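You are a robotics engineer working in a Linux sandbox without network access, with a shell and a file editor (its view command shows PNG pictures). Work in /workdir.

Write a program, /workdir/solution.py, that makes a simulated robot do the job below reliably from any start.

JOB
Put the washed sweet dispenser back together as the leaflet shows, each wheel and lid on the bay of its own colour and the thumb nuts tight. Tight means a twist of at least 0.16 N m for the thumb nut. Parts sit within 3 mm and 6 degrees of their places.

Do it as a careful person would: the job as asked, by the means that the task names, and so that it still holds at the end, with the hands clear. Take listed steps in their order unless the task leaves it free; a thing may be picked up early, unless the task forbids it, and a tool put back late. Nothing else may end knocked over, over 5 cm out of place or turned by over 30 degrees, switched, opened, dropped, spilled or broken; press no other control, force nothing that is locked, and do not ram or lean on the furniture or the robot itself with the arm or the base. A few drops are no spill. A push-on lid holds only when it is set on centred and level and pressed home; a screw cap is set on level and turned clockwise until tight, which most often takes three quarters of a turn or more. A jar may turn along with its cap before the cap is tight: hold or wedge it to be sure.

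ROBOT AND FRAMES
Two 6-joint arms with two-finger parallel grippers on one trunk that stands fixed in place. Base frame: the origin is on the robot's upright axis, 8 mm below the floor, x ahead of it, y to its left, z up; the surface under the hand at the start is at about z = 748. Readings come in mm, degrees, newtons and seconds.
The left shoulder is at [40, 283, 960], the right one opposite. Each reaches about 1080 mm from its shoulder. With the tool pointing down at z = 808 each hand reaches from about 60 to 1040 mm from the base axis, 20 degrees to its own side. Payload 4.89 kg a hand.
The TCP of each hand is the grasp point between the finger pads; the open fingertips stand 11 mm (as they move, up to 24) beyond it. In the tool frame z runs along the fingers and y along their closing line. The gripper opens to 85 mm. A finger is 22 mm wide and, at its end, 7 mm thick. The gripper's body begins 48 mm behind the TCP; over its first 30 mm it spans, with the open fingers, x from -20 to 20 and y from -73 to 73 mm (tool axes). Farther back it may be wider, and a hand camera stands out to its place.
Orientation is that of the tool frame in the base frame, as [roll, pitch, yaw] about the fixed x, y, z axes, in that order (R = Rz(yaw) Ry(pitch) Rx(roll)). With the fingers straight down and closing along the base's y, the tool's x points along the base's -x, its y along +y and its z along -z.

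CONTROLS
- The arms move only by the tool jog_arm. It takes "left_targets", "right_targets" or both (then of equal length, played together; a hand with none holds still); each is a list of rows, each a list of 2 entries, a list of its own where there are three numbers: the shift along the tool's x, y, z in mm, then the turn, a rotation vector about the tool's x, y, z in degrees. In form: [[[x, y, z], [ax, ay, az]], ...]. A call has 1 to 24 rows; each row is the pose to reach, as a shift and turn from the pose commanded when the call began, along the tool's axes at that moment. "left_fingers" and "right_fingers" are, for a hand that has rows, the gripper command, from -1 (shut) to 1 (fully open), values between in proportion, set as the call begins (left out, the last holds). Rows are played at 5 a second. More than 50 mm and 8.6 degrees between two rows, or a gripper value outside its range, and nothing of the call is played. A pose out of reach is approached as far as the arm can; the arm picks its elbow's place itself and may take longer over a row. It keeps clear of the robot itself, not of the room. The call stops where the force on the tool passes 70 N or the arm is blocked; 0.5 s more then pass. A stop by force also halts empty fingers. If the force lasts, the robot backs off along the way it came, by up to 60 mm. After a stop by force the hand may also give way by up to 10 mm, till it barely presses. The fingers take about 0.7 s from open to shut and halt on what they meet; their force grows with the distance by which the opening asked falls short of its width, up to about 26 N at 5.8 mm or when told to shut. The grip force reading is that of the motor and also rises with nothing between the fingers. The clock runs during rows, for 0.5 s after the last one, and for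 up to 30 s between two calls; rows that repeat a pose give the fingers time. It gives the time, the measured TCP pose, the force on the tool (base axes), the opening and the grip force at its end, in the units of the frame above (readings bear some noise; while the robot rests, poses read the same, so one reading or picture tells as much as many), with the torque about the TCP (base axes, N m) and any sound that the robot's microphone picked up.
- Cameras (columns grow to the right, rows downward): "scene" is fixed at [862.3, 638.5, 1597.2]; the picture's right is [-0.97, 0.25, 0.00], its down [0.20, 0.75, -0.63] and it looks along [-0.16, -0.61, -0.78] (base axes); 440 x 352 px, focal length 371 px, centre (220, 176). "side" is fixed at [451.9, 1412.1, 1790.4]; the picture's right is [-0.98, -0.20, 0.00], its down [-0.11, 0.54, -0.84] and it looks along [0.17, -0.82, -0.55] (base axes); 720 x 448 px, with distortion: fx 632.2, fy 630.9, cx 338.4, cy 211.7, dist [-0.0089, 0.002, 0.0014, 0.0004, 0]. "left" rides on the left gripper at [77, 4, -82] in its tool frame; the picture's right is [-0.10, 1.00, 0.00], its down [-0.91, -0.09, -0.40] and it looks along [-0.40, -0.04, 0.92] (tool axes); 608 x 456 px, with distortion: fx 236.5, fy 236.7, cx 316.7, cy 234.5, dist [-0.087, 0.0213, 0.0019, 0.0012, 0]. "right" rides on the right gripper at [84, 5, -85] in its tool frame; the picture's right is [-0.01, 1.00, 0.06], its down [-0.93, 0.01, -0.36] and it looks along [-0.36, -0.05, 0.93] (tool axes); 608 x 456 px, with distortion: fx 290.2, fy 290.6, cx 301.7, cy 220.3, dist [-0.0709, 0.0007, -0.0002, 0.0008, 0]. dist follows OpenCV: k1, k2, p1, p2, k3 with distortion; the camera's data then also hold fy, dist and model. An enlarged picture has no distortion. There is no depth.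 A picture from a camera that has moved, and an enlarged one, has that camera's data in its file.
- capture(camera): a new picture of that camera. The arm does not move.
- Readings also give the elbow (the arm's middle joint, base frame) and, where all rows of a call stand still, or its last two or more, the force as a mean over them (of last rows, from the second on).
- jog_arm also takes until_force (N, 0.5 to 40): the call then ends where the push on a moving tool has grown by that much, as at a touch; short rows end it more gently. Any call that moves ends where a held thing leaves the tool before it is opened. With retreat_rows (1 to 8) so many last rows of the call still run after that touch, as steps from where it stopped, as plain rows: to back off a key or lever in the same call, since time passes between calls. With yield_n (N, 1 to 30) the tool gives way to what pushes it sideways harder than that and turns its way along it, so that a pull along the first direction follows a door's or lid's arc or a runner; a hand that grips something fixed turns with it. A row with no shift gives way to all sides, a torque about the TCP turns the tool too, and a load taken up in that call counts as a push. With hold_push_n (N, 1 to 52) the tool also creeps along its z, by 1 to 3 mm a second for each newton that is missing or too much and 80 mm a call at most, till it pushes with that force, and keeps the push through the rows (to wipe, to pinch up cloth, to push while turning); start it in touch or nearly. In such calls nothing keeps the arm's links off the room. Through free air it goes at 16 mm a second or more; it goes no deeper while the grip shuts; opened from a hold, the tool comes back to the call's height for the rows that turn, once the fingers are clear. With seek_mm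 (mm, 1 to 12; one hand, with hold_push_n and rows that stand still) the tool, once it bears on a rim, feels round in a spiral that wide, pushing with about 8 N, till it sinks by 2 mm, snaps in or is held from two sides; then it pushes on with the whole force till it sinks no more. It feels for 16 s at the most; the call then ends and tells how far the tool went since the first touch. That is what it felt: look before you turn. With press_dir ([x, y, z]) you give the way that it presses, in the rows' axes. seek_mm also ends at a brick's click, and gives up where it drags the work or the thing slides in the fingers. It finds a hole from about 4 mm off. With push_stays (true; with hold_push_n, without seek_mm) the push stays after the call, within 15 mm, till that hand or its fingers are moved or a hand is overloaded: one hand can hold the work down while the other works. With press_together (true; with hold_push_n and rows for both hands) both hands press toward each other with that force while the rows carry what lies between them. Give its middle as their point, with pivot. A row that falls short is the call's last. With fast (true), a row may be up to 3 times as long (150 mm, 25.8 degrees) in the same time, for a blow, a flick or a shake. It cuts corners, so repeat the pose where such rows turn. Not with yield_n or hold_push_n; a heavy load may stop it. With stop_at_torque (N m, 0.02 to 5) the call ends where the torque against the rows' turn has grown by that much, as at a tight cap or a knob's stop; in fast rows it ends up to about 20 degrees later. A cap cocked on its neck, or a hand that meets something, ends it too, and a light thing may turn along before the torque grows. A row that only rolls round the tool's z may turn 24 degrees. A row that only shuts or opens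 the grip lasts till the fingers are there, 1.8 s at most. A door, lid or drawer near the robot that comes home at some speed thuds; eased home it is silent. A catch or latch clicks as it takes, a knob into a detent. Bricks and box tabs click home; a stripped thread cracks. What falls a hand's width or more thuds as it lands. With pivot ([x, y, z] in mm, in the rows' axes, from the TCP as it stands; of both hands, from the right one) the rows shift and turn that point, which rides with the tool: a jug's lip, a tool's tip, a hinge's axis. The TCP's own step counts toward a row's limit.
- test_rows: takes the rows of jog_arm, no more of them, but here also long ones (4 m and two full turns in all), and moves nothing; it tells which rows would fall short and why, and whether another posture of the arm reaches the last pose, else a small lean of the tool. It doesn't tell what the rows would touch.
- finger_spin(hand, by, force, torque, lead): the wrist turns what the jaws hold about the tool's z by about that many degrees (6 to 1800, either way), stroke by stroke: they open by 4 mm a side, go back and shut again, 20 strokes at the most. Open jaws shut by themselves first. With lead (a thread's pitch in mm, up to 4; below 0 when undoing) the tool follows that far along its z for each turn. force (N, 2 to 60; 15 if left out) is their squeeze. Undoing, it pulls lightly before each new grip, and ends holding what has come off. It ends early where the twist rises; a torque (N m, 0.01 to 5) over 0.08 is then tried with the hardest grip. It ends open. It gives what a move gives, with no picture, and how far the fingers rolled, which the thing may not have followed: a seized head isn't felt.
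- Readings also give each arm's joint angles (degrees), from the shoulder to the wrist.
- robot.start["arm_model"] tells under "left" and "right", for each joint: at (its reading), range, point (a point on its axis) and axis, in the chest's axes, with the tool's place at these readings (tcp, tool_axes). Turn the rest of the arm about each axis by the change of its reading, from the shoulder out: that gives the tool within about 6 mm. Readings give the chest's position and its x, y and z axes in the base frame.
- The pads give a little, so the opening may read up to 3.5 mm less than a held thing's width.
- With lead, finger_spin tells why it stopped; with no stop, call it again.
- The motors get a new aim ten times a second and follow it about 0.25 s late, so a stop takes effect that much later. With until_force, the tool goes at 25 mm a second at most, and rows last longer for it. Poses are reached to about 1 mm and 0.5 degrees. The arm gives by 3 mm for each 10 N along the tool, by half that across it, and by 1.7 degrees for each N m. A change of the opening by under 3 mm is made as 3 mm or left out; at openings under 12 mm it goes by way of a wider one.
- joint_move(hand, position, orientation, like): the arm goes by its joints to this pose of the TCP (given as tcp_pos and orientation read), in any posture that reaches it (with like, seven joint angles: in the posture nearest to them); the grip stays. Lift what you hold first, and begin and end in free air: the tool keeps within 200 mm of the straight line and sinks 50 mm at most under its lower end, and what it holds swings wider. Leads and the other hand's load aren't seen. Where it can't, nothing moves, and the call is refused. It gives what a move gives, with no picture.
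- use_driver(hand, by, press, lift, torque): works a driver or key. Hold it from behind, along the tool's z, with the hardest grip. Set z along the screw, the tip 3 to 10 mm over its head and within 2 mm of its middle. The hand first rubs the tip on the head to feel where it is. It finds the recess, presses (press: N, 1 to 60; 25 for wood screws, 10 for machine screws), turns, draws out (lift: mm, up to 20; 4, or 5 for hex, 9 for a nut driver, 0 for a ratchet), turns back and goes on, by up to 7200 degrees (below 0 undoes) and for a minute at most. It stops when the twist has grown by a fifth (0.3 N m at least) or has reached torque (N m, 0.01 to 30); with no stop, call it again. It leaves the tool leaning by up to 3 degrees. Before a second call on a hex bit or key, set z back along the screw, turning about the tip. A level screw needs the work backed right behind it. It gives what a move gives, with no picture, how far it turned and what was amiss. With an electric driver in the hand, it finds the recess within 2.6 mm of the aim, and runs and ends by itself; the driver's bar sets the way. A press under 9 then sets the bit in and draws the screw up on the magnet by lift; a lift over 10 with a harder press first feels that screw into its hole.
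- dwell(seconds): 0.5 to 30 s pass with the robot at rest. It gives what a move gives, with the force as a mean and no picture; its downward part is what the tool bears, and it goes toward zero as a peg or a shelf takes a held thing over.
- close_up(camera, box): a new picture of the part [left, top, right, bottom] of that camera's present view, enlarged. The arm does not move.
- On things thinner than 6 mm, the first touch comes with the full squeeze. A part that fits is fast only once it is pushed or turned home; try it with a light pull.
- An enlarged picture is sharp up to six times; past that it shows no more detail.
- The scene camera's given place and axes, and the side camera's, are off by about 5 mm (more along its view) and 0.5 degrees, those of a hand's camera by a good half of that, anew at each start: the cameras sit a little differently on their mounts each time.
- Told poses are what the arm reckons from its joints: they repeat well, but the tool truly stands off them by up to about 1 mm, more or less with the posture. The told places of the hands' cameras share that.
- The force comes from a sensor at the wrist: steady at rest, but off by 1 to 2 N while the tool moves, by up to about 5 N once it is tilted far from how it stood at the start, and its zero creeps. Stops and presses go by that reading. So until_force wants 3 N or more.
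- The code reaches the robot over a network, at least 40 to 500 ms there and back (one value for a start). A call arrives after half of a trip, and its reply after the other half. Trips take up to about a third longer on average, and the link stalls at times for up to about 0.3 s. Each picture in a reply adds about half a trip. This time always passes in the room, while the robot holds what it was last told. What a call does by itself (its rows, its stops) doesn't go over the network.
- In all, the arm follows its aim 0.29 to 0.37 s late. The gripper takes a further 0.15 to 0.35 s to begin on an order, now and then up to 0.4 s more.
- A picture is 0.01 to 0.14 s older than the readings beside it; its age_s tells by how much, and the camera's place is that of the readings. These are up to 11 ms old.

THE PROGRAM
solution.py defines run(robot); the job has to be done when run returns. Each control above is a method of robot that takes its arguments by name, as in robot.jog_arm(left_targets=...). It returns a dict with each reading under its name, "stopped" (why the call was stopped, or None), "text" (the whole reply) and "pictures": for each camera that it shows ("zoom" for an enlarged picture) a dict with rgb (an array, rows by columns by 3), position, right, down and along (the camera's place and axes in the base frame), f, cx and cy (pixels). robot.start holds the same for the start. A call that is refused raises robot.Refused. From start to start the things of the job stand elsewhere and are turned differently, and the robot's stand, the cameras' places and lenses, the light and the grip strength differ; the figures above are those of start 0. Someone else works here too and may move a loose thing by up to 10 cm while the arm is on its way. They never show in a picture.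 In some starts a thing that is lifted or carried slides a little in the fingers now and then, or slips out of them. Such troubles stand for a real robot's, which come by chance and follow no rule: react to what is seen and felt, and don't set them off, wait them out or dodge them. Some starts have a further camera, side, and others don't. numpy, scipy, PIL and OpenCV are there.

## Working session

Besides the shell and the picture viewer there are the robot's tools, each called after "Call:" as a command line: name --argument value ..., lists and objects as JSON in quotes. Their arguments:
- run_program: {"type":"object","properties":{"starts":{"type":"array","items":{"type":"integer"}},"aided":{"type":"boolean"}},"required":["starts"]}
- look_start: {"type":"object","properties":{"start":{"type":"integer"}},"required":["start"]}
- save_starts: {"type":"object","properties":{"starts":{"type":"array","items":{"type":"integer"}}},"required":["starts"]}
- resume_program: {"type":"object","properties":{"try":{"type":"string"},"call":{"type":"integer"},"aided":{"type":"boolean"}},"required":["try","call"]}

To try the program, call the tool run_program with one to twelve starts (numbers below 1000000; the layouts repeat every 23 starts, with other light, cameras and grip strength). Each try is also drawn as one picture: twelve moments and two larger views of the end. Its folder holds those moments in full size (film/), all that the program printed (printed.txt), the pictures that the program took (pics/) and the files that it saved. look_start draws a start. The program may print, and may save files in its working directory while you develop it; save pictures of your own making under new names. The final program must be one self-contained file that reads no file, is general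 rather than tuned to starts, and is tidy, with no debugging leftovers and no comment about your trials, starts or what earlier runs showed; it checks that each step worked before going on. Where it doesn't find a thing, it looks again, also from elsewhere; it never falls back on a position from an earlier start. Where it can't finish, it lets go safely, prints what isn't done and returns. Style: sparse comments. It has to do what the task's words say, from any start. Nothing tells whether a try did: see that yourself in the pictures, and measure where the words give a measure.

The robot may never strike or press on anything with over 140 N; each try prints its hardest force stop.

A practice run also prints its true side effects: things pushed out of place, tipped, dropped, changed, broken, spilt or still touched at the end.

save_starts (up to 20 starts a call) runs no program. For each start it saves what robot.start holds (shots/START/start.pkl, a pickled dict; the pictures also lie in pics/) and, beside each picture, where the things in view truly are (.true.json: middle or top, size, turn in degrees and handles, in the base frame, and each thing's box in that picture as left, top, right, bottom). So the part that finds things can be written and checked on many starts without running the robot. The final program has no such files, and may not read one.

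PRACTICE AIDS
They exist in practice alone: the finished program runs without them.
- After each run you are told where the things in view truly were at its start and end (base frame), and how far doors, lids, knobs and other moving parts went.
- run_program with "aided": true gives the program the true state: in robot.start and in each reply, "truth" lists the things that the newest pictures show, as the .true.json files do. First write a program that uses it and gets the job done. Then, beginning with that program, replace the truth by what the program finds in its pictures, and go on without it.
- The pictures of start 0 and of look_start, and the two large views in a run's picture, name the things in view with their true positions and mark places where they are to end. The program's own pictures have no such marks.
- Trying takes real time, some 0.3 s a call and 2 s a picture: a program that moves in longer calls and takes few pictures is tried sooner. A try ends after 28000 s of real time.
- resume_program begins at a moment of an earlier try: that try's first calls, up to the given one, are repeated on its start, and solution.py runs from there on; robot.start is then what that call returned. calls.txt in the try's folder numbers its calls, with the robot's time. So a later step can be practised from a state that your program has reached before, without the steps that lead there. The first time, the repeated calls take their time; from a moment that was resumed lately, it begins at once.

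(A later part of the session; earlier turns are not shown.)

```bash
cd /workdir && cat src/a_geometry.py src/b_views.py src/c_space.py
```

```text
"""Reassembles the sweet dispenser: cups, spouts, wheels, hoppers, lids, thumb nuts.

Lengths are in mm and angles in degrees. A tool pose is (x, y, z, heading, tilt): heading is
the direction of the camera's side, and tilt leans the fingers that way about their closing line.
"""
import heapq
from dataclasses import dataclass, replace
from functools import cached_property
from itertools import combinations, permutations

import cv2
import numpy as np
from scipy.ndimage import map_coordinates
from scipy.optimize import least_squares, minimize
from scipy.spatial.transform import Rotation

UP = np.array([0.0, 0.0, 1.0])
COLOURS = ("red", "yellow", "green")
STEPS = ("cup", "spout", "wheel", "hopper", "lid", "nut")

# The dispenser at scale 1. Its frame starts on the table under the middle ring: x to the back, y to the left.
PITCH = 90.2
PLATE_TOP, RING_TOP, RING_RADIUS = 8.9, 15.3, 26.9
BLOCK_FRONT, BLOCK_BACK, BLOCK_TOP, BLOCK_END = 39.3, 114.5, 88.1, 135.7
RAIL_FRONT, RAIL_TOP, RAIL_SIDE = 30.7, 80.2, 21.7
ROD_X, ROD_RADIUS, ROD_TOP = 76.6, 4.1, 228.5

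MAT_HALF = np.array([300.0, 360.0])
LEAFLET_HALF_WIDTH, LEAFLET_SLANT, LEAFLET_LEAN = 200.0, 283.0, 25.0
USUAL_TABLE_Z = 745.0
HAND_PICTURE = (608, 456)


@dataclass(frozen=True)
class Kind:
    radius: float
    height: float
    width: float  # between the pads
    pad_low: float  # the pads' lowest point, above the part's foot
    seat: tuple  # x and z of its foot on the dispenser
    mouth: float  # z at which its foot meets the ring, rail or rod


KINDS = {
    "cup": Kind(23.7, 36.0, 47.4, 19.0, (0.0, PLATE_TOP), RING_TOP),
    "spout": Kind(27.0, 34.0, 22.6, 7.0, (14.0, 52.8), RAIL_TOP),
    "wheel": Kind(31.0, 19.0, 61.0, 2.5, (ROD_X, 89.0), ROD_TOP),
    "hopper": Kind(30.4, 90.0, 60.8, 65.0, (ROD_X, 108.0), ROD_TOP),
    "lid": Kind(31.0, 24.4, 62.0, 7.5, (ROD_X, 191.0), ROD_TOP),
    "nut": Kind(16.0, 17.0, 30.4, 2.5, (ROD_X, 215.6), ROD_TOP),
}


class Trouble(Exception):
    """A step did not go as planned."""


def wrap(angle, period=360.0):
    return (angle + period / 2) % period - period / 2


def unit(v):
    return v / np.maximum(np.linalg.norm(v, axis=-1, keepdims=True), 1e-9)


def level(heading):
    a = np.radians(heading)
    return np.stack([np.cos(a), np.sin(a), np.zeros_like(a)], -1)


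def heading_of(v):
    return np.degrees(np.arctan2(v[..., 1], v[..., 0]))


def turned(yaw):
    ahead = level(np.asarray(yaw, float))
    return np.stack([ahead, np.cross(UP, ahead), np.broadcast_to(UP, ahead.shape)], -1)


def grid(*axes):
    return np.stack(np.meshgrid(*axes, indexing="ij"), -1).reshape(-1, len(axes)).astype(float)


def tool_axes(pose):
    side, tilt = level(pose[..., 3]), np.radians(pose[..., 4:5])
    x = side * np.cos(tilt) + UP * np.sin(tilt)
    z = side * np.sin(tilt) - UP * np.cos(tilt)
    return np.stack([x, np.cross(z, x), z], -1)


def raised(pose, by):
    return pose + np.array([0, 0, by, 0, 0])


@dataclass
class Frame:
    origin: np.ndarray
    yaw: float
    scale: float = 1.0

    def at(self, local):
        return self.origin + self.scale * np.asarray(local, float) @ turned(self.yaw).T

    def local(self, point):
        return (point - self.origin) @ turned(self.yaw) / self.scale


@dataclass(eq=False)
class Part:
    kind: str
    foot: np.ndarray
    yaw: float = 0.0
    colour: str = None
    score: float = 0.0
    bay: int = None


def bay_y(bay):
    return PITCH * (1 - bay)


# ---------------------------------------------------------------- pictures

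class View:
    """A picture with its camera. slip is the camera's shift and turn against its told place."""

    def __init__(self, picture, slip=np.zeros(6), hidden=None):
        self.picture, self.hidden = picture, hidden
        self.rgb = picture.get("rgb")
        told = np.stack([picture[k] for k in ("right", "down", "along")], 1).astype(float)
        self.origin = np.asarray(picture["position"], float) + told @ slip[:3]
        self.axes = told @ Rotation.from_rotvec(slip[3:], degrees=True).as_matrix()

    @cached_property
    def smooth(self):
        return cv2.GaussianBlur(self.rgb.astype(np.float32), (0, 0), 0.7)

    @cached_property
    def grain(self):
        """At each pixel a complex number: twice the edge's angle, and a length near 1 for any clear edge."""
        slope = cv2.Sobel(self.smooth, -1, 1, 0) + 1j * cv2.Sobel(self.smooth, -1, 0, 1)
        power = (abs(slope) ** 2).sum(-1)
        return (slope ** 2).sum(-1) / (power + 5 * np.median(power) + 200)

    def project(self, points):
        p = self.picture
        local = (points - self.origin) @ self.axes
        depth = np.maximum(local[..., 2], 0.4 * np.linalg.norm(local, axis=-1) + 1e-6)
        x, y = local[..., 0] / depth, local[..., 1] / depth
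        if p.get("dist") is not None:
            k1, k2, p1, p2, k3 = p["dist"]
            r2 = x * x + y * y
            gain = 1 + r2 * (k1 + r2 * (k2 + r2 * k3))
            x, y = (x * gain + 2 * p1 * x * y + p2 * (r2 + 2 * x * x),
                    y * gain + 2 * p2 * x * y + p1 * (r2 + 2 * y * y))
        return np.stack([p["f"] * x + p["cx"], p.get("fy", p["f"]) * y + p["cy"]], -1)

    def shows(self, uv, margin=1):
        rows, cols = self.rgb.shape[:2]
        u, v = uv[..., 0], uv[..., 1]
        seen = (u >= margin) & (v >= margin) & (u < cols - 1 - margin) & (v < rows - 1 - margin)
        if self.hidden is not None:
            seen &= self.hidden[v.astype(int).clip(0, rows - 1), u.astype(int).clip(0, cols - 1)] == 0
        return seen

    def sample(self, points):
        """Colours at a 2-D array of points, and where they are in view."""
        uv = self.project(points).astype(np.float32)
        rgb = cv2.remap(self.rgb, uv[..., 0], uv[..., 1], cv2.INTER_LINEAR, borderMode=cv2.BORDER_REPLICATE)
        return rgb.astype(np.float32), self.shows(uv)

    def pixel_size(self, point):
        return np.linalg.norm(point - self.origin) / self.picture["f"]


def floor_points(frame, xs, ys, z=0.0):
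    return frame.at(grid(xs, ys, [z])).reshape(len(xs), len(ys), 3)


def colourness(rgb):
    """How red, yellow and green each pixel is, from 0 to 1."""
    r, g, b = np.moveaxis(rgb, -1, 0)
    total = r + g + b + 50
    maps = (r - np.maximum(1.4 * g, b), np.minimum(r, 1.25 * g) - b - 2 * np.maximum(g - r, 0),
            1.5 * (g - np.maximum(r, b)))
    return [np.clip(5 * m / total, 0, 1) for m in maps]


def band(reach, step, inner, outer):
    axis = np.arange(-round(reach / step), round(reach / step) + 1) * step
    r = np.hypot(*np.meshgrid(axis, axis))
    mask = ((r >= inner) & (r < outer)).astype(np.float32)
    return mask / mask.sum()


def peaks(score, reach, floor):
    crest = cv2.dilate(score, np.ones((2 * reach + 1, 2 * reach + 1), np.uint8))
    found = np.argwhere((score >= crest) & (score > floor))
    return sorted(map(tuple, found), key=lambda ij: -score[ij])


# ---------------------------------------------------------------- the room

def find_rings(view, table_z):
    """The best row of three coloured rings: its score, the dispenser's frame, the bays' colours."""
    xs, ys = np.arange(250, 1150, 2.0), np.arange(-850, 850, 2.0)
    rgb, seen = view.sample(floor_points(Frame(table_z * UP, 0.0), xs, ys, RING_TOP))
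    kernel = band(40, 2, 19, 27) - 1.5 * band(40, 2, 0, 14) - band(40, 2, 31, 36)
    maps = [np.pad(np.sqrt(cv2.dilate(cv2.filter2D(m * seen, -1, kernel), None).clip(0)), 60)
            for m in colourness(rgb)]
    yaw, pitch = grid(np.arange(0, 360, 1.0), np.arange(76, 100, 1.5)).T
    di, dj = np.round(level(yaw + 90)[:, :2].T * pitch / 2).astype(int)
    best = (0.0, None, None)
    for middle in range(3):
        left, right = (middle + 2) % 3, (middle + 1) % 3
        for i, j in peaks(maps[middle], 4, 0.2)[:40]:
            score = maps[middle][i, j] * maps[left][i + di, j + dj] * maps[right][i - di, j - dj]
            k = np.argmax(score - 1e-4 * abs(pitch - 87))
            if score[k] <= best[0]:
                continue
            frame = Frame(np.array([xs[i - 60], ys[j - 60], table_z]), yaw[k], pitch[k] / PITCH)
            best = (score[k], frame, [COLOURS[c] for c in (left, middle, right)])
    return best


def blueness(rgb):
    return (rgb[..., 2] - rgb[..., 0]) / (rgb.sum(-1) + 60)


def face_front(views, base, colours):
    """Turns the frame round unless the bare mat lies before the rings and the block behind them."""
    lead = 0.0
    for view in views:
        sides = [view.sample(floor_points(base, side * np.arange(50, 105, 5.0), np.arange(-120, 121, 5.0)))
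                 for side in (-1, 1)]
        if all(seen.mean() > 0.6 for _, seen in sides):
            front, back = (np.percentile(blueness(rgb)[seen], 70) for rgb, seen in sides)
            lead += front - back
    if lead < 0:
        return replace(base, yaw=base.yaw + 180), colours[::-1]
    return base, colours


def best_placing(score, xs, ys, stencil, yaws, window):
    """Slides and turns stencil(x, y) over a map; gives the best x, y and yaw."""
    step = xs[1] - xs[0]
    axis = np.arange(-round(480 / step), round(480 / step) + 1) * step
    offsets = grid(axis, axis, [0]).reshape(len(axis), len(axis), 3)
    allowed = window(*np.meshgrid(xs, ys, indexing="ij"))
    best = (-np.inf,)
    for yaw in yaws:
        local = offsets @ turned(yaw)
        kernel = stencil(local[..., 0], local[..., 1]).astype(np.float32)
        fit = cv2.filter2D(score, -1, kernel / abs(kernel).sum(), borderType=cv2.BORDER_CONSTANT)
        i, j = np.unravel_index(np.argmax(np.where(allowed, fit, -np.inf)), fit.shape)
        best = max(best, (fit[i, j], xs[i], ys[j], yaw))
    return best[1:]


def find_mat(views, base):
    frame = replace(base, scale=1.0)
    xs, ys = np.arange(-450, 700, 6.0), np.arange(-620, 620, 6.0)
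    points = floor_points(frame, xs, ys)
    near = np.linalg.norm(points - frame.at([60, 0, 0]), axis=-1) < 260
    votes, count = np.zeros(near.shape, np.float32), np.zeros(near.shape, np.float32)
    for view in views:
        rgb, seen = view.sample(points)
        blue = blueness(rgb)
        if (seen & near).sum() > 400:
            full = np.percentile(blue[seen & near], 70)
            votes += seen * (np.clip(blue / max(full, 0.04), 0.4, 0.8) - 0.6) * 5
            count += seen

    def border(x, y):
        out = np.maximum(abs(x) - MAT_HALF[0], abs(y) - MAT_HALF[1])
        return -np.sign(out) * (abs(out) < 40)

    x, y, yaw = best_placing(votes / np.maximum(count, 1), xs, ys, border, np.arange(-40, 40.1, 1.0),
                             lambda x, y: np.hypot(x - 110, y) < 170)
    return Frame(frame.at([x, y, 0]), base.yaw + yaw)


def find_leaflet(views, mat):
    """The middle of the leaflet's foot, where the mat ends and white paper begins."""
    xs, ys = np.arange(-20, 380, 3.0), np.arange(-380, 380, 3.0)
    points = floor_points(mat, xs, ys)
    votes, count = np.zeros(points.shape[:2], np.float32), np.zeros(points.shape[:2], np.float32)
    for view in views:
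        rgb, seen = view.sample(points)
        if mat.local(view.origin)[0] < 330 and seen.mean() > 0.1:
            red = rgb[..., 0]
            votes += seen * np.clip(red / max(np.percentile(red[seen], 97), 110), 0.45, 0.8)
            count += seen

    def foot(x, y):
        return np.sign(x) * (abs(x) < 15) * (abs(y) < LEAFLET_HALF_WIDTH)

    score = np.where(count > 0, votes / np.maximum(count, 1) - 0.55, 0).astype(np.float32)
    x, y, yaw = best_placing(score, xs, ys, foot, np.arange(-24, 24.1, 1.0), lambda x, y: (x > 70) & (x < 300) & (abs(y) < 160))
    leaflet = Frame(mat.at([x, y, 0]), mat.yaw + yaw)

    across, lean = np.arange(-400, 400, 4.0), np.radians(LEAFLET_LEAN)
    slant, side = np.meshgrid(np.arange(10, LEAFLET_SLANT - 20, 6.0), across, indexing="ij")
    board = leaflet.at(np.stack([slant * np.sin(lean), side, slant * np.cos(lean)], -1))
    rise = np.zeros(len(across))
    for view in views:
        rgb, seen = view.sample(board)
        if leaflet.local(view.origin) @ [-np.cos(lean), 0, np.sin(lean)] > 120 and seen.mean() > 0.1:
            paper = rgb[..., 0] / max(np.percentile(rgb[..., 0][seen], 95), 110)
            rise[3:-3] += ((paper[:, 6:] - paper[:, :-6]).clip(-0.3, 0.3) * (seen[:, 6:] & seen[:, :-6])).mean(0)
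    width = round(LEAFLET_HALF_WIDTH / 2)
    shift = across[np.argmax(rise[:-width] - rise[width:])] + LEAFLET_HALF_WIDTH
    return replace(leaflet, origin=leaflet.at([0, shift, 0]))


# ---------------------------------------------------------------- arm and room models

UPPER_ARM, FOREARM, WRIST_OFFSET, WRIST_LINK, TOOL_LENGTH = 425.0, 392.0, 134.0, 100.0, 242.0
PAD_SLACK = 5.0  # the pads may come this much nearer to things than the rest of the hand
TIGHT, ROOMY = 6.0, 14.0


def fingertip(width):
    """How far the pads reach beyond the TCP."""
    return float(np.interp(width, [0, 20, 30, 47, 60, 73, 85], [24.5, 24.6, 24.2, 22.3, 19.7, 16.0, 11.0]))


def beads(start, end, radius, count, xs=(0.0,)):
    line = np.linspace(start, end, count)
    return np.concatenate([np.c_[line + [x, 0, 0], np.full(count, radius)] for x in xs])


class ArmModel:
    """Kinematics of one arm, and its shape as spheres (x, y, z, radius)."""

    def __init__(self, side, shoulder, camera_middle):
        self.sign = 1.0 if side == "right" else -1.0
        self.shoulder = shoulder
        ring = np.c_[28 * level(np.arange(0, 360, 30.0))[:, :2], np.full(12, -105.0), np.full(12, 11.0)]
        self.body = np.concatenate([
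            ring, beads([0, 0, -138], [0, 0, -262], 42, 6),
            beads([0, -16, -58], [0, 16, -58], 10, 4, (-10, 10)), beads([0, -31, -82], [0, 31, -82], 12, 5, (-9, 9)),
            beads([-51, -9, -88], [-51, 9, -88], 7, 3), beads([-46, 0, -98], [-46, 0, -112], 16, 2),
            beads([45, 0, -121], [65, 0, -112], 10, 3), beads(camera_middle - [0, 9, 0], camera_middle + [0, 9, 0], 19, 3)])

    @staticmethod
    def fingers(width, opening, slack=PAD_SLACK):
        """Spheres in the tool frame for fingers that move between width and opening."""
        tip, half = fingertip(width), opening / 2
        knuckle = fingertip(opening) - 50
        finger = np.concatenate([
            beads([0, half + 3.5, tip - 3.5], [0, half + 3.5, tip - 34], 3.5 - slack, 5, (-7.5, 0, 7.5)),
            beads([0, half + 7, tip - 13], [0, half + 7, tip - 44], 7 - slack, 5),
            beads([0, half + 20, knuckle], [0, 52 + opening / 7, knuckle - 48], 9, 6, (-6, 6)),
            beads([0, half + 8, knuckle + 3], [0, 14, -80], 7, 5, (-12, 12))])
        return np.concatenate([finger, finger * [1, -1, 1, 1]])

    def hand(self, width, opening):
        return np.concatenate([self.body, self.fingers(width, opening)])

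    def solve(self, poses):
        """For each pose: whether it is reachable, the swing, elbow and roll angles, the links' spheres."""
        axes = tool_axes(poses)
        x, z = axes[..., 0], axes[..., 2]
        wrist = poses[:, :3] - TOOL_LENGTH * z - self.shoulder
        span = np.hypot(wrist[:, 0], wrist[:, 1])
        swing = heading_of(wrist) - self.sign * np.degrees(np.arcsin(np.minimum(WRIST_OFFSET / span, 1)))
        out = level(swing)
        inward = self.sign * np.cross(UP, out)
        link = unit(self.sign * np.cross(z, inward))
        knuckle = wrist - WRIST_LINK * link
        far, high = (knuckle * out).sum(1), knuckle[:, 2]
        cosine = (far ** 2 + high ** 2 - UPPER_ARM ** 2 - FOREARM ** 2) / (2 * UPPER_ARM * FOREARM)
        bend = np.arccos(cosine.clip(-1, 1))
        lift = np.arctan2(far, high) - np.arctan2(FOREARM * np.sin(bend), UPPER_ARM + FOREARM * np.cos(bend))
        roll = np.degrees(np.arctan2((np.cross(x, link) * z).sum(1), -(link * x).sum(1)))
        elbow = UPPER_ARM * (out * np.sin(lift)[:, None] + UP * np.cos(lift)[:, None])
        bend, lift = np.degrees(bend), np.degrees(lift)
        ok = ((bend > 9) & (bend < 145) & (abs(roll) < 171) & (lift > -32) & (abs(swing) < 100) & (far > 150)
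              & (abs((z * inward).sum(1)) < 0.9))
        near = knuckle - WRIST_OFFSET * inward
        segments = [(138 * inward + 0.3 * elbow, 138 * inward + elbow, 62, 7), (elbow + 80 * inward, elbow + 20 * inward, 62, 2),
                    (elbow + 20 * inward, near + 15 * inward, 57, 14), (near - 10 * inward, knuckle, 55, 6),
                    (knuckle - 15 * link, wrist, 52, 5)]
        spheres = [np.c_[a + (b - a) * t + self.shoulder, np.full(len(poses), radius)]
                   for a, b, radius, count in segments for t in np.linspace(0, 1, count)]
        return ok, swing, bend, roll, np.stack(spheres, 1)

    def unwound(self, pose):
        """The pose with the heading that the wrist reaches without passing its stop."""
        swing = self.solve(pose[None])[1][0]
        return np.r_[pose[:3], swing + (pose[3] - swing) % 360, pose[4]]

    @staticmethod
    def placed(poses, spheres):
        centres = poses[:, None, :3] + spheres[:, :3] @ tool_axes(poses).transpose(0, 2, 1)
        return np.concatenate([centres, np.broadcast_to(spheres[:, 3:], centres.shape[:2] + (1,))], -1)


class Obstacles:
    def __init__(self, floor):
        self.floor, self.posts, self.boxes, self.balls = floor, [], [], None

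    def post(self, top, radius):
        self.posts.append((np.asarray(top, np.float32), float(radius)))

    def box(self, frame, low, high, lean=0.0):
        axes = turned(frame.yaw) @ Rotation.from_euler("y", lean, degrees=True).as_matrix()
        low, high = frame.scale * np.array(low), frame.scale * np.array(high)
        self.boxes.append([np.float32(v) for v in (frame.origin + axes @ (low + high) / 2, axes, (high - low) / 2)])

    def gaps(self, spheres):
        """Clearance of each set of spheres (rows) from each obstacle (columns)."""
        spheres = spheres.astype(np.float32)
        centres, radii = spheres[..., :3], spheres[..., 3]
        x, y, z = (np.ascontiguousarray(c) for c in np.moveaxis(centres, -1, 0))
        gaps = [(z - self.floor - radii).min(1)]
        lowest = (z - radii).min()
        for top, radius in self.posts:
            if top[2] + 60 > lowest:
                out = np.maximum(np.sqrt((x - top[0]) ** 2 + (y - top[1]) ** 2) - radius, 0)
                gaps.append((np.sqrt(out ** 2 + np.maximum(z - top[2], 0) ** 2) - radii - 9 * (out + z - top[2] < 0) * (out == 0)).min(1))
        for middle, axes, half in self.boxes:
            out = np.maximum(abs((centres - middle) @ axes) - half, 0)
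            gap = np.sqrt(np.einsum("...i,...i", out, out))
            gaps.append((gap - radii - 9 * (gap == 0)).min(1))
        if self.balls is not None:
            big = spheres[:, spheres[0, :, 3] > 15]
            apart = np.linalg.norm(big[:, :, None, :3] - self.balls[:, :3].astype(np.float32), axis=-1)
            gaps.append((apart - big[:, :, None, 3] - self.balls[:, 3]).min((1, 2)))
        return np.stack(gaps, 1)


def survey_poses(model, obstacles, poses, hand):
    """Reachability and clearances of poses; those out of reach get a negative clearance."""
    ok, _, bend, roll, links = model.solve(poses)
    gaps = np.full((len(poses), 1), -99.0)
    if ok.any():
        held = model.placed(poses[ok], hand)
        found = obstacles.gaps(np.concatenate([links[ok], held], 1))
        big = held[:, (hand[:, 3] > 15) & (hand[:, 2] > -150)]
        own = np.linalg.norm(big[:, :, None, :3] - links[ok][:, None, :23, :3], axis=-1)
        found = np.c_[found, (own - big[:, :, None, 3] - links[ok][:, None, :23, 3]).min((1, 2))]
        gaps = np.full((len(poses), found.shape[1]), -99.0)
        gaps[ok] = found
    return gaps, bend, roll


def pose_costs(model, obstacles, poses, hand, rise=0.0, least=TIGHT):
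    """How awkward each pose is, with a straight rise above it; inf where it can't be taken."""
    cost = np.zeros(len(poses))
    for height in {0.0, rise}:
        alive = np.isfinite(cost)
        if alive.any():
            gaps, bend, roll = survey_poses(model, obstacles, raised(poses[alive], height), hand)
            more = ((np.maximum(least + 12 - gaps, 0) ** 2).sum(1) / 40 + np.maximum(32 - bend, 0) ** 2 / 90
                    + np.maximum(abs(roll) - 150, 0) / 20)
            cost[alive] += np.where(gaps.min(1) >= least, more, np.inf)
    return cost


def pose_gap(a, b):
    """Roughly how far the hand's parts travel between two poses."""
    d = a - b
    return np.linalg.norm(d[..., :3], axis=-1) + 2.5 * np.hypot(d[..., 3], d[..., 4])


def find_path(model, obstacles, start, goal, hand, rng):
    """Poses and clearances along a free way from start to goal."""
    start, goal = model.unwound(start), model.unwound(goal)
    ends = survey_poses(model, obstacles, np.array([start, goal]), hand)[0].min(1)

    def leg(a, b):
        poses = np.linspace(a, b, int(pose_gap(a, b) / 8) + 2)
        gaps = survey_poses(model, obstacles, poses, hand)[0].min(1)
        needed = np.minimum(ROOMY, np.minimum(ends[0] + 0.12 * pose_gap(poses, start), ends[1] + 0.12 * pose_gap(poses, goal)))
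        return (poses, gaps) if (gaps >= needed - 1).all() else None

    nodes, legs = [start, goal], {}
    for end in (start, goal):
        home = np.r_[unit(model.shoulder[:2] - end[:2]), 0, 0, 0]
        nodes += [raised(end, up) + back * home for up, back in ((50, 0), (120, 0), (220, 0), (70, 50), (160, 90), (260, 160))]
    for attempt in range(8):
        if attempt:
            share = rng.choice([0.0, 1.0, 0.5, rng.random()], (40, 1))
            spread = np.array([50, 50, 0, 25, 0 if abs(start[4] - goal[4]) < 3 else 10]) * (0.6 + 0.4 * attempt)
            fresh = start + share * (goal - start) + spread * rng.normal(size=(40, 5))
            fresh[:, 2] = rng.uniform(min(start[2], goal[2]), max(start[2], goal[2], obstacles.floor + 380) + 30, 40)
            nodes += [model.unwound(p) for p in fresh[survey_poses(model, obstacles, fresh, hand)[0].min(1) > ROOMY]]
        lengths = pose_gap(np.array(nodes)[:, None], np.array(nodes)[None]) + 15
        queue, done = [(0.0, 0.0, 0, (0,))], set()
        while queue:
            _, so_far, node, way = heapq.heappop(queue)
            if node in done:
                continue
            if node and way[-2:] not in legs:
                legs[way[-2:]] = leg(nodes[way[-2]], nodes[node])
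            if node and legs[way[-2:]] is None:
                continue
            if node == 1:
                return [legs[pair] for pair in zip(way, way[1:])]
            done.add(node)
            for other in set(range(len(nodes))) - done:
                total = so_far + lengths[node, other]
                heapq.heappush(queue, (total + lengths[other, 1], total, other, way + (other,)))
    raise Trouble("no free way for the arm")
```

```bash
cd /workdir && cat src/d_arm.py src/e_fit.py src/f_parts.py src/g_bench.py src/h_plan.py
```

```text
# ---------------------------------------------------------------- moving an arm

class Arm:
    def __init__(self, robot, side):
        self.robot, self.side = robot, side
        self.read(robot.start)
        picture = robot.start["pictures"][side]
        self.lens = {key: value for key, value in picture.items() if key != "rgb"}
        self.mount = {key: self.axes.T @ picture[key] for key in ("right", "down", "along")}
        self.eye = self.axes.T @ (picture["position"] - self.position)
        shoulder = robot.start["chest position"] + np.array(robot.start["arm_model"][side]["point"][0])
        self.model = ArmModel(side, shoulder, self.eye - 13.5 * self.mount["along"])
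        self.slip, self.base, self.load = np.zeros(6), None, np.zeros((0, 4))

    def read(self, reply):
        self.position, angles, self.force, self.torque, self.width = (
            np.array(reply[f"{self.side}_{name}"], float)[()]
            for name in ("tcp_pos", "orientation", "contact_force", "wrist_torque", "width"))
        self.axes = Rotation.from_euler("xyz", angles, degrees=True).as_matrix()
        tilt = np.degrees(np.arctan2(self.axes[2, 0], -self.axes[2, 2]))
        self.pose = np.r_[self.position, heading_of(self.axes[:, 1]) + 90, tilt]
        self.stopped, self.text = reply.get("stopped"), reply.get("text", "")

    def shape(self):
        return np.concatenate([self.model.hand(self.width, self.width), self.load])

    def spheres(self):
        pose = self.pose[None]
        return np.concatenate([self.model.solve(pose)[4][0], self.model.placed(pose, self.shape())[0]])

    def play(self, poses, opening=None, **options):
        """Runs through the poses; true if nothing stopped the arm."""
        if opening is not None:
            options[f"{self.side}_fingers"] = float(np.clip(opening / 42.5 - 1, -1, 1))
        for first in range(0, len(poses), 24):
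            batch = np.array(poses[first:first + 24])
            shifts = (batch[:, :3] - self.position) @ self.axes
            turns = Rotation.from_matrix(self.axes.T @ tool_axes(batch)).as_rotvec(degrees=True)
            options[f"{self.side}_targets"] = np.stack([shifts, turns], 1).round(3).tolist()
            self.read(self.robot.jog_arm(**options))
            if self.stopped:
                return False
        return True

    def line(self, goal, step=20.0, rest=0, **options):
        start = np.r_[self.position, goal[3] + wrap(self.pose[3] - goal[3]), self.pose[4]]
        count = int(max(np.linalg.norm((goal - start)[:3]) / step, np.hypot(*(goal - start)[3:]) / min(7.0, step / 3))) + 1
        return self.play(list(np.linspace(start, goal, count + 1)[1:]) + [goal] * rest, **options)

    def settle(self, goal, within=0.3):
        for _ in range(3):
            if np.linalg.norm(self.position - goal[:3]) > within or np.hypot(*wrap(self.pose[3:] - goal[3:])) > within:
                self.line(goal, 10.0, rest=2)

    def follow(self, legs, opening=None):
        """Travels a planned way, slowly at its corners and near things."""
        rows = []
        for poses, gaps in legs:
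            length = max(np.linalg.norm((poses[-1] - poses[0])[:3]), 6 * np.hypot(*(poses[-1] - poses[0])[3:]), 1.0)
            done = 0.0
            while done < length:
                ahead = gaps[int(done / length * (len(gaps) - 1)):][:6]
                done += min(42.0, 12 + max(ahead.min(), 0), 20 + 0.6 * done, 14 + 0.5 * (length - done))
                rows.append(poses[0] + (poses[-1] - poses[0]) * min(done / length, 1))
            rows.append(poses[-1])
        if not self.play(rows + rows[-1:], opening):
            raise Trouble(f"the {self.side} arm was stopped: {self.stopped}")

    def fingers(self, opening):
        self.play([self.pose] * 4, opening)

    def view(self):
        """What the hand's camera would see from here."""
        axes = {key: self.axes @ axis for key, axis in self.mount.items()}
        return View(dict(self.lens, position=self.position + self.axes @ self.eye, **axes), self.slip)

    def zoom(self, point, radius):
        """An enlarged picture of the ball round a point."""
        view = self.view()
        half = self.lens["f"] * radius / ((point - view.origin) @ view.axes[:, 2])
        size = np.minimum(np.array([4 / 3, 1]) * max(half, 38), np.array(HAND_PICTURE) / 2)
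        middle = np.clip(view.project(point), size, HAND_PICTURE - size)
        box = np.r_[middle - size, middle + size].round().astype(int).tolist()
        view = View(self.robot.close_up(camera=self.side, box=box)["pictures"]["zoom"], self.slip)
        view.hidden = np.zeros(view.rgb.shape[:2], np.uint8)
        for *centre, size in self.model.placed(self.pose[None], self.model.fingers(self.width, self.width, 0))[0]:
            pixel = view.project(np.array(centre)).round().astype(int).tolist()
            cv2.circle(view.hidden, pixel, int(1.2 * (size + 1) / view.pixel_size(centre)), 1, -1)
        return view

    def aimed(self, point, distance, stances):
        """Poses at the given headings and tilts from which the camera sees the point past the fingers."""
        poses = np.c_[np.zeros((len(stances), 3)), stances]
        sight = unit(self.mount["along"] - 0.16 * self.mount["down"])
        axes = tool_axes(poses)
        poses[:, :3] = point - axes @ (self.eye + distance * sight)
        return poses, axes @ sight


# ---------------------------------------------------------------- fitting outlines to edges

TINTS = {"red": (1, -0.5, -0.5), "yellow": (0.5, 0.5, -1), "green": (-0.5, 1, -0.5)}


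def circle(centre, radius, count):
    """Edge samples: points, and directions along the edge with the inside on their left."""
    out = level(np.arange(count) * 360.0 / count)
    return np.stack([centre + radius * out, np.cross(UP, out)])


def polygon(corners, step, closed=True):
    corners = np.array(corners, float)
    sides = []
    for a, b in list(zip(corners, np.roll(corners, -1, 0)))[:None if closed else -1]:
        count = max(2, int(np.linalg.norm(b - a) / step))
        points = a + (b - a) * (0.08 + 0.84 * (np.arange(count)[:, None] + 0.5) / count)
        sides.append(np.stack([points, np.broadcast_to(unit(b - a), points.shape)]))
    return np.concatenate(sides, 1)


def in_picture(view, points, along):
    """Pixels of edge samples, and the normals that point to their outside."""
    uv = view.project(points)
    run = unit(view.project(points + 0.5 * along) - uv)
    return uv, np.stack([-run[..., 1], run[..., 0]], -1)


def nearest_edges(view, uv, normal, reach, tint=None):
    """The strongest step within reach of each pixel; with a tint, the step out of that colour."""
    offsets = np.arange(-reach - 1.5, reach + 1.6, 0.5)
    run = np.stack([normal[:, 1], -normal[:, 0]], -1)
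    profile = 0
    for aside in (-1.0, 0.0, 1.0):
        spots = ((uv + aside * run)[:, None] + offsets[:, None] * normal[:, None]).astype(np.float32)
        profile = profile + cv2.remap(view.smooth, spots[..., 0], spots[..., 1], cv2.INTER_LINEAR) / 3
    steps = profile[:, :-4] - profile[:, 4:]
    strength = np.linalg.norm(steps, axis=-1)
    if tint is not None:
        strength = np.where(tint.any(1)[:, None], np.einsum("nsc,nc->ns", steps, tint), strength)
    rows = np.arange(len(uv))
    best = np.argmax((strength * (1 - 0.5 * (offsets[2:-2] / (reach + 1)) ** 2))[:, 1:-1], 1) + 1
    before, peak, after = (strength[rows, best + k] for k in (-1, 0, 1))
    shift = offsets[best + 2] + 0.25 * ((after - before) / np.maximum(2 * peak - before - after, 1e-6)).clip(-2, 2)
    found = (peak > 2.5 + 0.02 * profile.mean((1, 2))) & (peak > 0.97 * np.maximum(before, after))
    return uv + shift[:, None] * normal, found & view.shows(uv, reach + 2)


def fit_edges(views, outline, start, spread, reaches):
    """Adjusts parameters till outline(x), for each view (pixels, normals, tints), lies on edges.

    Gives them with the share of the samples in view that found their edge.
    """
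    x = np.array(start, float)
    for reach in reaches:
        drawn = outline(x)
        matches = [nearest_edges(view, *line[:2], reach, line[2]) for view, line in zip(views, drawn)]

        def misses(trial):
            return np.concatenate([((now[0] - edge) * line[1]).sum(1)[found]
                                   for now, line, (edge, found) in zip(outline(trial), drawn, matches)] + [(trial - start) / spread])

        result = least_squares(misses, x, loss="cauchy", f_scale=max(0.4, reach / 4), x_scale=spread, max_nfev=12)
        x = result.x
    shown = sum(view.shows(line[0], reach + 2).sum() for view, line in zip(views, drawn))
    return x, (abs(result.fun[:-len(x)]) < 1.0).sum() / max(shown, 0.5 * sum(len(line[0]) for line in drawn))


def dispenser_edges(eye, colours, whole):
    """Edge samples and their tints, as seen from eye in the dispenser's frame."""
    edges, tints = [], []

    def add(samples, tint=(0, 0, 0)):
        edges.append(samples)
        tints.extend([tint] * samples.shape[1])

    for bay, colour in enumerate(colours):
        y = bay_y(bay)
        ring = circle(np.array([0, y, RING_TOP]), RING_RADIUS, 48)
        wall_shows = (unit(eye - ring[0]) * np.cross(ring[1], UP)).sum(1) > 0.08
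        add(ring[:, ~wall_shows], TINTS[colour])
        if whole:
            aside = ROD_RADIUS * unit(np.cross(UP, eye - [ROD_X, y, 0]))
            for side in (-1, 1):
                add(polygon(np.array([[ROD_X, y, BLOCK_TOP], [ROD_X, y, ROD_TOP - 8]]) + side * aside, 8, False))
    if whole:
        add(polygon([[x, y, BLOCK_TOP] for x, y in ((BLOCK_FRONT, -BLOCK_END), (BLOCK_BACK, -BLOCK_END),
                                                    (BLOCK_BACK, BLOCK_END), (BLOCK_FRONT, BLOCK_END))], 9))
    return np.concatenate(edges, 1), np.array(tints, float)


def calibrate(views, base, colours):
    """The dispenser's frame and the hand camera's slip that explain all views together."""
    x, share = np.r_[base.origin, base.yaw, base.scale, np.zeros(6)], 0.0
    spread = np.array([30, 30, 30, 10, 0.1, 3, 3, 3, 0.4, 0.4, 0.4])
    for whole, reaches in ((False, (22, 14, 8, 4)), (True, (4, 3, 2))):
        models = [dispenser_edges(Frame(x[:3], x[3], x[4]).local(view.origin), colours, whole) for view in views]

        def outline(trial):
            frame = Frame(trial[:3], trial[3], trial[4])
            return [(*in_picture(View(view.picture, trial[5:]), frame.at(points), along @ turned(frame.yaw).T), tints)
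                    for view, ((points, along), tints) in zip(views, models)]

        x, share = fit_edges(views, outline, x, spread, reaches)
    return Frame(x[:3], x[3], x[4]), x[5:], share


# ---------------------------------------------------------------- seeing the parts

# Outer profiles (radius, z) of the round parts, from the rim of the lower hole to that of the upper.
PROFILES = {
    "cup": [(21.3, 0), (23.7, 36), (21.0, 36)],
    "wheel": [(8.2, 0), (30.4, 0), (30.4, 19), (8.2, 19)],
    "hopper": [(30.4, 0), (30.4, 90), (27.2, 90)],
    "lid": [(8.0, 0), (26.3, 0), (26.3, 7.4), (31.0, 7.4), (31.0, 17.4), (14.5, 24.4), (4.8, 24.4)],
    "nut": [(6.0, 0), (9.6, 0), (9.6, 5), (15.2, 5), (15.2, 17), (4.2, 17)],
}
# The spout is two prisms along y: (outline in x and z, half width).
SPOUT = [([(21.5, 0), (24.5, 0), (24.5, 34), (21.5, 34)], 16.5),
         ([(-13.5, 0), (21.5, 0), (21.5, 31.5), (4.5, 31.5), (-13.5, 19)], 11.2)]


def inside(kind, points):
    x, y, z = np.moveaxis(points, -1, 0)
    if kind == "spout":
        return np.any([(abs(y) < half) & np.all([(c - a) * (z - b) > (d - b) * (x - a) for (a, b), (c, d) in zip(side, side[1:] + side)], 0)
                       for side, half in SPOUT], 0)
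    r = np.hypot(x, y)
    return np.any([(z > z0) & (z < z1) & (r < r0 + (r1 - r0) * (z - z0) / (z1 - z0) - 0.1)
                   for (r0, z0), (r1, z1) in zip(PROFILES[kind], PROFILES[kind][1:]) if z1 > z0], 0)


def part_edges(kind, eye, step):
    """Samples of the edges that show from eye, all in the part's frame."""
    edges = []
    if kind == "spout":
        for side, half in SPOUT:
            edges += [polygon([(x, y, z) for x, z in side], step) for y in (-half, half)]
            edges += [polygon([(x, -half, z), (x, half, z)], step, False) for x, z in side]
    else:
        profile = PROFILES[kind]
        for r, z in profile:
            if kind == "nut" and r > 10:
                edges.append(polygon(r / np.cos(np.radians(18)) * level(np.arange(18, 360, 36.0)) + z * UP, step))
            else:
                edges.append(circle(z * UP, r, max(12, int(6 * r / step))))
        for (r0, z0), (r1, z1) in zip(profile, profile[1:]):
            grazing = (r0 + (r1 - r0) * (eye[2] - z0) / (z1 - z0)) / (np.hypot(*eye[:2]) + 1e-6) if z1 > z0 and kind != "nut" else 1
            if abs(grazing) < 0.9:
                for out in level(heading_of(eye) + np.degrees(np.arccos(grazing)) * np.array([-1, 1])):
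                    edges.append(polygon([r0 * out + z0 * UP, r1 * out + z1 * UP], step, False))
    if kind == "wheel":
        edges += [circle(18 * out + z * UP, 6.7, max(12, int(40 / step))) for out in level(np.arange(0, 360, 120.0)) for z in (0, 19)]
    if kind == "hopper":
        return np.concatenate(edges + [circle(3 * UP, 4.8, 16)], 1)
    edges = np.concatenate(edges, 1)
    rays = edges[0] + np.geomspace(0.6, 70, 24)[:, None, None] * unit(eye - edges[0])
    return edges[:, ~inside(kind, rays).any(0)]


def edge_support(view, points, along, blur):
    """For each set of edge samples: how well the picture's edges follow them, and the share in view."""
    grain = cv2.GaussianBlur(view.grain.astype(np.complex64).view(np.float32).reshape(*view.grain.shape, 2), (0, 0), blur)
    uv, normal = in_picture(view, points, along)
    shown = view.shows(uv)
    col, row = np.moveaxis(np.where(shown[..., None], uv + 0.5, 0).astype(int), -1, 0)
    a, b = np.moveaxis(normal, -1, 0)
    found = grain[row, col]
    match = (found[..., 0] * (a * a - b * b) + found[..., 1] * 2 * a * b) * shown
    return match.sum(-1) / np.maximum(shown.sum(-1), 1), shown.mean(-1)


def fit_part(views, kind, scale, foot, axes, freedoms, reaches):
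    """Refines a part's foot and axes along freedoms (rows of a shift and a turn); gives the share of edges found."""
    middle = KINDS[kind].height * scale / 2 * UP
    models = [scale * part_edges(kind, (view.origin - foot) @ axes / scale, 2.0) for view in views]

    def placing(x):
        change = x @ freedoms
        moved = Rotation.from_rotvec(change[3:], degrees=True).as_matrix() @ axes
        return foot + change[:3] + (axes - moved) @ middle, moved

    def outline(x):
        origin, frame = placing(x)
        return [(*in_picture(view, origin + points @ frame.T, along @ frame.T), None) for view, (points, along) in zip(views, models)]

    x, share = fit_edges(views, outline, np.zeros(len(freedoms)), np.full(len(freedoms), 5.0), reaches)
    return *placing(x), share


ON_TABLE = np.eye(6)[[0, 1, 5]]


# ---------------------------------------------------------------- the bench

class Bench:
    """What is known of the room, and the ways to move and look about in it."""

    def __init__(self, robot):
        self.robot, self.rng = robot, np.random.default_rng(0)
        self.arms = [Arm(robot, side) for side in ("right", "left")]
        self.parts, self.surveyed, self.busy = [], False, None
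        views = [View(picture) for camera, picture in robot.start["pictures"].items() if camera != "side"]
        _, base, colours = max((find_rings(view, USUAL_TABLE_Z) for view in views), key=lambda found: found[0])
        self.base, self.colours = face_front(views, base, colours)
        self.mat = find_mat(views, self.base)
        self.leaflet = find_leaflet(views, self.mat)
        self.start_views = views

    @property
    def table(self):
        return self.base.origin[2]

    def obstacles(self, arm, without=None, alone=False):
        room = Obstacles(self.table)
        if not alone:
            room.balls = next(other for other in self.arms if other is not arm).spheres() + [0, 0, 0, 25]
        room.box(self.mat, (MAT_HALF[0] + 110, -1500, -800), (1200, 1500, 1500))
        room.box(self.mat, (-500, -1500, -800), (800, -950, 1500))
        room.box(self.mat, (70, 470, 0), (500, 1500, 300))
        if not self.surveyed:
            room.box(self.mat, (-330, -400, 0), (500, 1500, 270))
            return room
        room.box(self.mat, (-400, MAT_HALF[1] + 35, 0), (500, 1500, 70))
        side = LEAFLET_HALF_WIDTH + 15
        room.box(self.leaflet, (-8, -side, -20), (110, side, LEAFLET_SLANT + 12), LEAFLET_LEAN)
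        base = arm.base or self.base
        room.box(base, (-34, -BLOCK_END - 2, 0), (BLOCK_FRONT, BLOCK_END + 2, RING_TOP))
        room.box(base, (BLOCK_FRONT, -BLOCK_END, 0), (BLOCK_BACK, BLOCK_END, BLOCK_TOP))
        for y in map(bay_y, range(3)):
            room.box(base, (RAIL_FRONT, y - RAIL_SIDE, 38), (BLOCK_FRONT, y + RAIL_SIDE, RAIL_TOP))
            room.post(base.at([ROD_X, y, ROD_TOP]), ROD_RADIUS)
        for part in self.parts:
            kind = KINDS[part.kind]
            if part is without:
                continue
            if part.kind == "spout":
                room.box(Frame(part.foot, part.yaw, base.scale), (-13.5, -16.5, 0), (24.5, 16.5, kind.height))
            else:
                room.post(part.foot + kind.height * base.scale * UP, kind.radius * base.scale)
        return room

    def travel(self, arm, goal, without=None, opening=None):
        hand = arm.shape() if opening is None else np.concatenate([arm.shape(), arm.model.hand(opening, opening)])
        arm.follow(find_path(arm.model, self.obstacles(arm, without), arm.pose, goal, hand, self.rng), opening)

    def park(self, arm):
        x, y = grid(np.arange(300, 451, 30.0), arm.model.shoulder[1] * np.arange(0.7, 1.4, 0.1)).T
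        poses = np.c_[x, y, np.full(len(x), self.table + 430), np.full(len(x), 180.0), np.zeros(len(x))]
        cost = pose_costs(arm.model, self.obstacles(arm), poses, arm.shape(), least=25) + (x - abs(y)) / 100
        goal = poses[np.argmin(cost)]
        if np.linalg.norm(arm.position - goal[:3]) > 10:
            self.travel(arm, goal)

    def take_turn(self, arm):
        """Gets the other arm out of the way; an arm's camera is calibrated on its first turn."""
        if self.busy is not arm:
            self.park(next(other for other in self.arms if other is not arm))
            self.busy = arm
        if arm.base is None:
            self.calibrate(arm)

    def outlooks(self, arm, point, distance, room):
        """Poses with a view of the point, their lines of sight and their costs."""
        poses, sights = arm.aimed(point, distance, grid(np.arange(0, 360, 20.0), np.arange(-35, 66, 10.0)))
        cost = pose_costs(arm.model, room, poses, arm.shape(), least=ROOMY + 4)
        keep = np.isfinite(cost) & (sights[:, 2] < -0.55)
        return poses[keep], sights[keep], cost[keep]

    def calibrate(self, arm):
        centre, room = self.base.at([35, 0, 70]), self.obstacles(arm)
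        found = [self.outlooks(arm, centre, distance, room) for distance in (330, 400, 480)]
        poses, sights, cost = (np.concatenate(column) for column in zip(*found))
        poses = np.concatenate([poses + np.c_[aside * tool_axes(poses)[..., 1], 0 * poses[:, :2]] for aside in (-170, 0, 170)])
        axes = tool_axes(poses)
        eyes = poses[:, :3] + axes @ arm.eye
        local = unit(self.base.local(eyes) - [0, 0, PLATE_TOP])
        usable = (pose_costs(arm.model, room, poses, arm.shape(), least=ROOMY + 4) < 6) & (local[:, 0] < 0.2) & (local[:, 2] > 0.68)
        poses, axes, eyes = poses[usable], axes[usable], eyes[usable]
        if len(poses) < 10:
            raise Trouble(f"the {arm.side} hand has no view of the dispenser")
        # Each view tells of the dispenser's place, the camera's shift and the scale; take those that tell most.
        effects = np.concatenate([np.broadcast_to(np.eye(3), axes.shape), -axes, (eyes - centre)[..., None] / 400], -1)
        lessons, known, chosen = effects.transpose(0, 2, 1) @ effects, 0.01 * np.eye(7), []
        for _ in range(6):
            best = np.argmin(np.trace(np.linalg.inv(known + lessons), axis1=1, axis2=2))
            known = known + lessons[best]
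            chosen.append(arm.model.unwound(poses[best]))
        views = []
        for pose in sorted(chosen, key=lambda pose: pose[3], reverse=chosen[0][3] < 0):
            self.travel(arm, pose)
            views.append(arm.zoom(centre, 150))
        self.calibration_views = views
        base = self.base
        if not self.surveyed:
            score, base, colours = max((find_rings(view, base.origin[2]) for view in views[1::2]), key=lambda found: found[0])
            if abs(wrap(base.yaw - self.base.yaw)) > 90:
                base, colours = replace(base, yaw=base.yaw + 180), colours[::-1]
            self.colours = colours
        base, slip, share = calibrate(views, base, self.colours)
        print(arm.side, base, slip.round(2), round(share, 2))
        if share < 0.4:
            raise Trouble("the dispenser was not found")
        arm.base, arm.slip = base, slip
        if not self.surveyed:
            self.base = base

    def look_down(self, arm, point, distance, radius, shun=()):
        """A picture of the point from as high above it as the arm gets, not along the shunned lines of sight."""
        poses, sights, cost = self.outlooks(arm, point, distance, self.obstacles(arm))
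        if not len(poses):
            return None
        poses = np.array([arm.model.unwound(pose) for pose in poses])
        cost = cost / 3 + 25 * (1 + sights[:, 2]) + pose_gap(poses, arm.model.unwound(arm.pose)) / 300
        for sight in shun:
            cost += 10 * (sights @ sight > 0.93)
        self.travel(arm, poses[np.argmin(cost)])
        return arm.zoom(point, radius)

    def survey(self, arm):
        views = []
        for x, y in ((-180, -250), (-190, 0), (-180, 250), (70, 250), (70, 0), (70, -250)):
            views.append(self.look_down(arm, self.mat.at([x, y, 0]), 470, 185))
        return views


# ---------------------------------------------------------------- choosing grips

HEADINGS, TILTS = np.arange(0, 360, 12.0), np.arange(-36, 67, 6.0)
SYMMETRY = {"spout": 360, "wheel": 120}  # the other parts may end turned any way
FLATS = {"spout": 180, "nut": 36}  # the pads meet flat faces at these headings
PICK_PLAY, RELEASE_PLAY = 16.0, 10.0  # the fingers open this much wider than the part
HOVER, LEAD_IN = 55.0, 10.0
DETOUR_COST = 25.0


@dataclass
class Move:
    cost: float
    arm: Arm = None
    grip: float = 0.0  # the tool's heading against the part's yaw
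    tilt: float = 0.0
    part: Part = None
    goal: Part = None


def grip_poses(part, scale, headings, tilts):
    kind, lean = KINDS[part.kind], np.radians(tilts)
    poses = np.c_[np.zeros((len(tilts), 3)), part.yaw + np.asarray(headings), tilts]
    height = kind.pad_low * scale + 11 * (np.cos(lean) + abs(np.sin(lean)))
    poses[:, :3] = part.foot + height[:, None] * UP - (fingertip(kind.width * scale) - 11) * tool_axes(poses)[..., 2]
    return poses


def seat_of(kind, bay, base):
    x, z = KINDS[kind].seat
    return Part(kind, base.at([x, bay_y(bay), z]), base.yaw, bay=bay)


def rise_over(place, scale):
    kind = KINDS[place.kind]
    return HOVER if place.bay is None else max((kind.mouth - kind.seat[1]) * scale + LEAD_IN, 30.0)


def grip_costs(arm, room, place, every=12):
    """The cost of each grip (heading by tilt) on a part that stands at a place."""
    scale = arm.base.scale
    width = KINDS[place.kind].width * scale
    headings, tilts = grid(HEADINGS, TILTS).T
    tried = headings % every == 0
    hand = arm.model.hand(width, width + (PICK_PLAY if place.bay is None else RELEASE_PLAY))
    cost = np.full(len(tilts), np.inf)
    cost[tried] = pose_costs(arm.model, room, grip_poses(place, scale, headings[tried], tilts[tried]), hand, rise_over(place, scale))
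    cost += (tilts / 36) ** 2 + 2 * (tilts < -20)
    if place.kind == "nut" and place.bay is not None:
        cost += 20 * (tilts != 0)
    return cost.reshape(len(HEADINGS), len(TILTS))


def best_move(arm, part, picks, goal, puts, symmetry):
    apart = HEADINGS[None] - HEADINGS[:, None]
    swing = np.where(apart % symmetry == 0, abs(wrap(apart + goal.yaw - part.yaw)) / 90, np.inf)
    cost = picks[:, None] + puts[None] + swing[..., None]
    pick, put, tilt = np.unravel_index(np.argmin(cost), cost.shape)
    goal = replace(goal, yaw=goal.yaw + apart[pick, put])
    return Move(cost[pick, put, tilt], arm, HEADINGS[pick], TILTS[tilt], part, goal)


def free_spots(bench, part):
    """Places on the mat with room round them, the handiest first."""
    spots = bench.mat.at(grid(np.arange(-250, 200, 20.0), np.arange(-310, 311, 20.0), [0.0]))
    spots[:, 2] = bench.table
    room = bench.obstacles(bench.arms[0], part, alone=True)
    radius = KINDS[part.kind].radius
    gaps = room.gaps(np.c_[spots + 12 * UP, np.full(len(spots), radius)][:, None])[:, 1:].min(1)
    reach = np.min([np.linalg.norm(spots - arm.model.shoulder, axis=1) for arm in bench.arms], 0)
    merit = np.where(gaps > 14, np.minimum(gaps, 45) - np.maximum(reach - 720, 0) / 5, -np.inf)
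    chosen = []
    while np.isfinite(merit.max()) and len(chosen) < 14:
        chosen.append(spots[np.argmax(merit)])
        merit[np.linalg.norm(spots - chosen[-1], axis=1) < 60] = -np.inf
    return chosen


def detour(bench, part, picks, puts):
    """The best move to a spot from which another grip takes the part on; its cost is that of both."""
    alike = (HEADINGS[None] - HEADINGS[:, None]) % SYMMETRY.get(part.kind, 12) == 0
    onward = {arm: np.where(alike[..., None], cost[None], np.inf).min(1) for arm, cost in puts.items()}
    flats = np.where(HEADINGS % FLATS.get(part.kind, 12) == 0, 0, np.inf)[:, None]
    best = Move(np.inf)
    for tried, spot in enumerate(free_spots(bench, part)):
        there = {arm: grip_costs(arm, bench.obstacles(arm, part, alone=True), Part(part.kind, spot)) for arm in puts}
        for turn, yaw in enumerate(HEADINGS):
            costs = {arm: np.roll(cost, -turn, 0) for arm, cost in there.items()}
            second = min((costs[arm] + flats + onward[arm]).min() for arm in puts)
            for arm in picks:
                move = best_move(arm, part, picks[arm], Part(part.kind, spot, yaw), costs[arm], 360)
                best = min(best, replace(move, cost=move.cost + second), key=lambda move: move.cost)
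        if best.cost < 4 * tried:
            break
    return best


def next_move(bench, kind, bays):
    """The next part to move: to its seat, or to a spot from which a grip reaches the seat."""
    rooms = {arm: bench.obstacles(arm, alone=True) for arm in bench.arms if arm.base is not None}
    parts = [part for part in bench.parts if part.kind == kind and part.bay is None]
    picks = {part: {arm: grip_costs(arm, room, part, FLATS.get(kind, 12)) for arm, room in rooms.items()} for part in parts}
    puts = {bay: {arm: grip_costs(arm, room, seat_of(kind, bay, arm.base)) for arm, room in rooms.items()} for bay in bays}
    moves = {(part, bay): min((best_move(arm, part, picks[part][arm], seat_of(kind, bay, arm.base), puts[bay][arm], SYMMETRY.get(kind, 12))
                               for arm in rooms), key=lambda move: move.cost + (move.arm is not bench.busy))
             for part in parts for bay in bays if part.colour in (None, bench.colours[bay])}
    count = min(len(parts), len(bays))
    plans = [list(zip(some, order)) for some in combinations(parts, count) for order in permutations(bays, count)]
    plan = min(plans, key=lambda plan: sum(min(moves[pair].cost, 2 * DETOUR_COST) if pair in moves else 1e3 for pair in plan))
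    for part, bay in sorted((pair for pair in plan if pair in moves), key=lambda pair: moves[pair].cost):
        best = moves[part, bay]
        if best.cost > DETOUR_COST:
            best = min(best, detour(bench, part, picks[part], puts[bay]), key=lambda move: move.cost + 8 * (move is not best))
        if np.isfinite(best.cost):
            return best
    raise Trouble(f"no grip takes a {kind} to its place")
```

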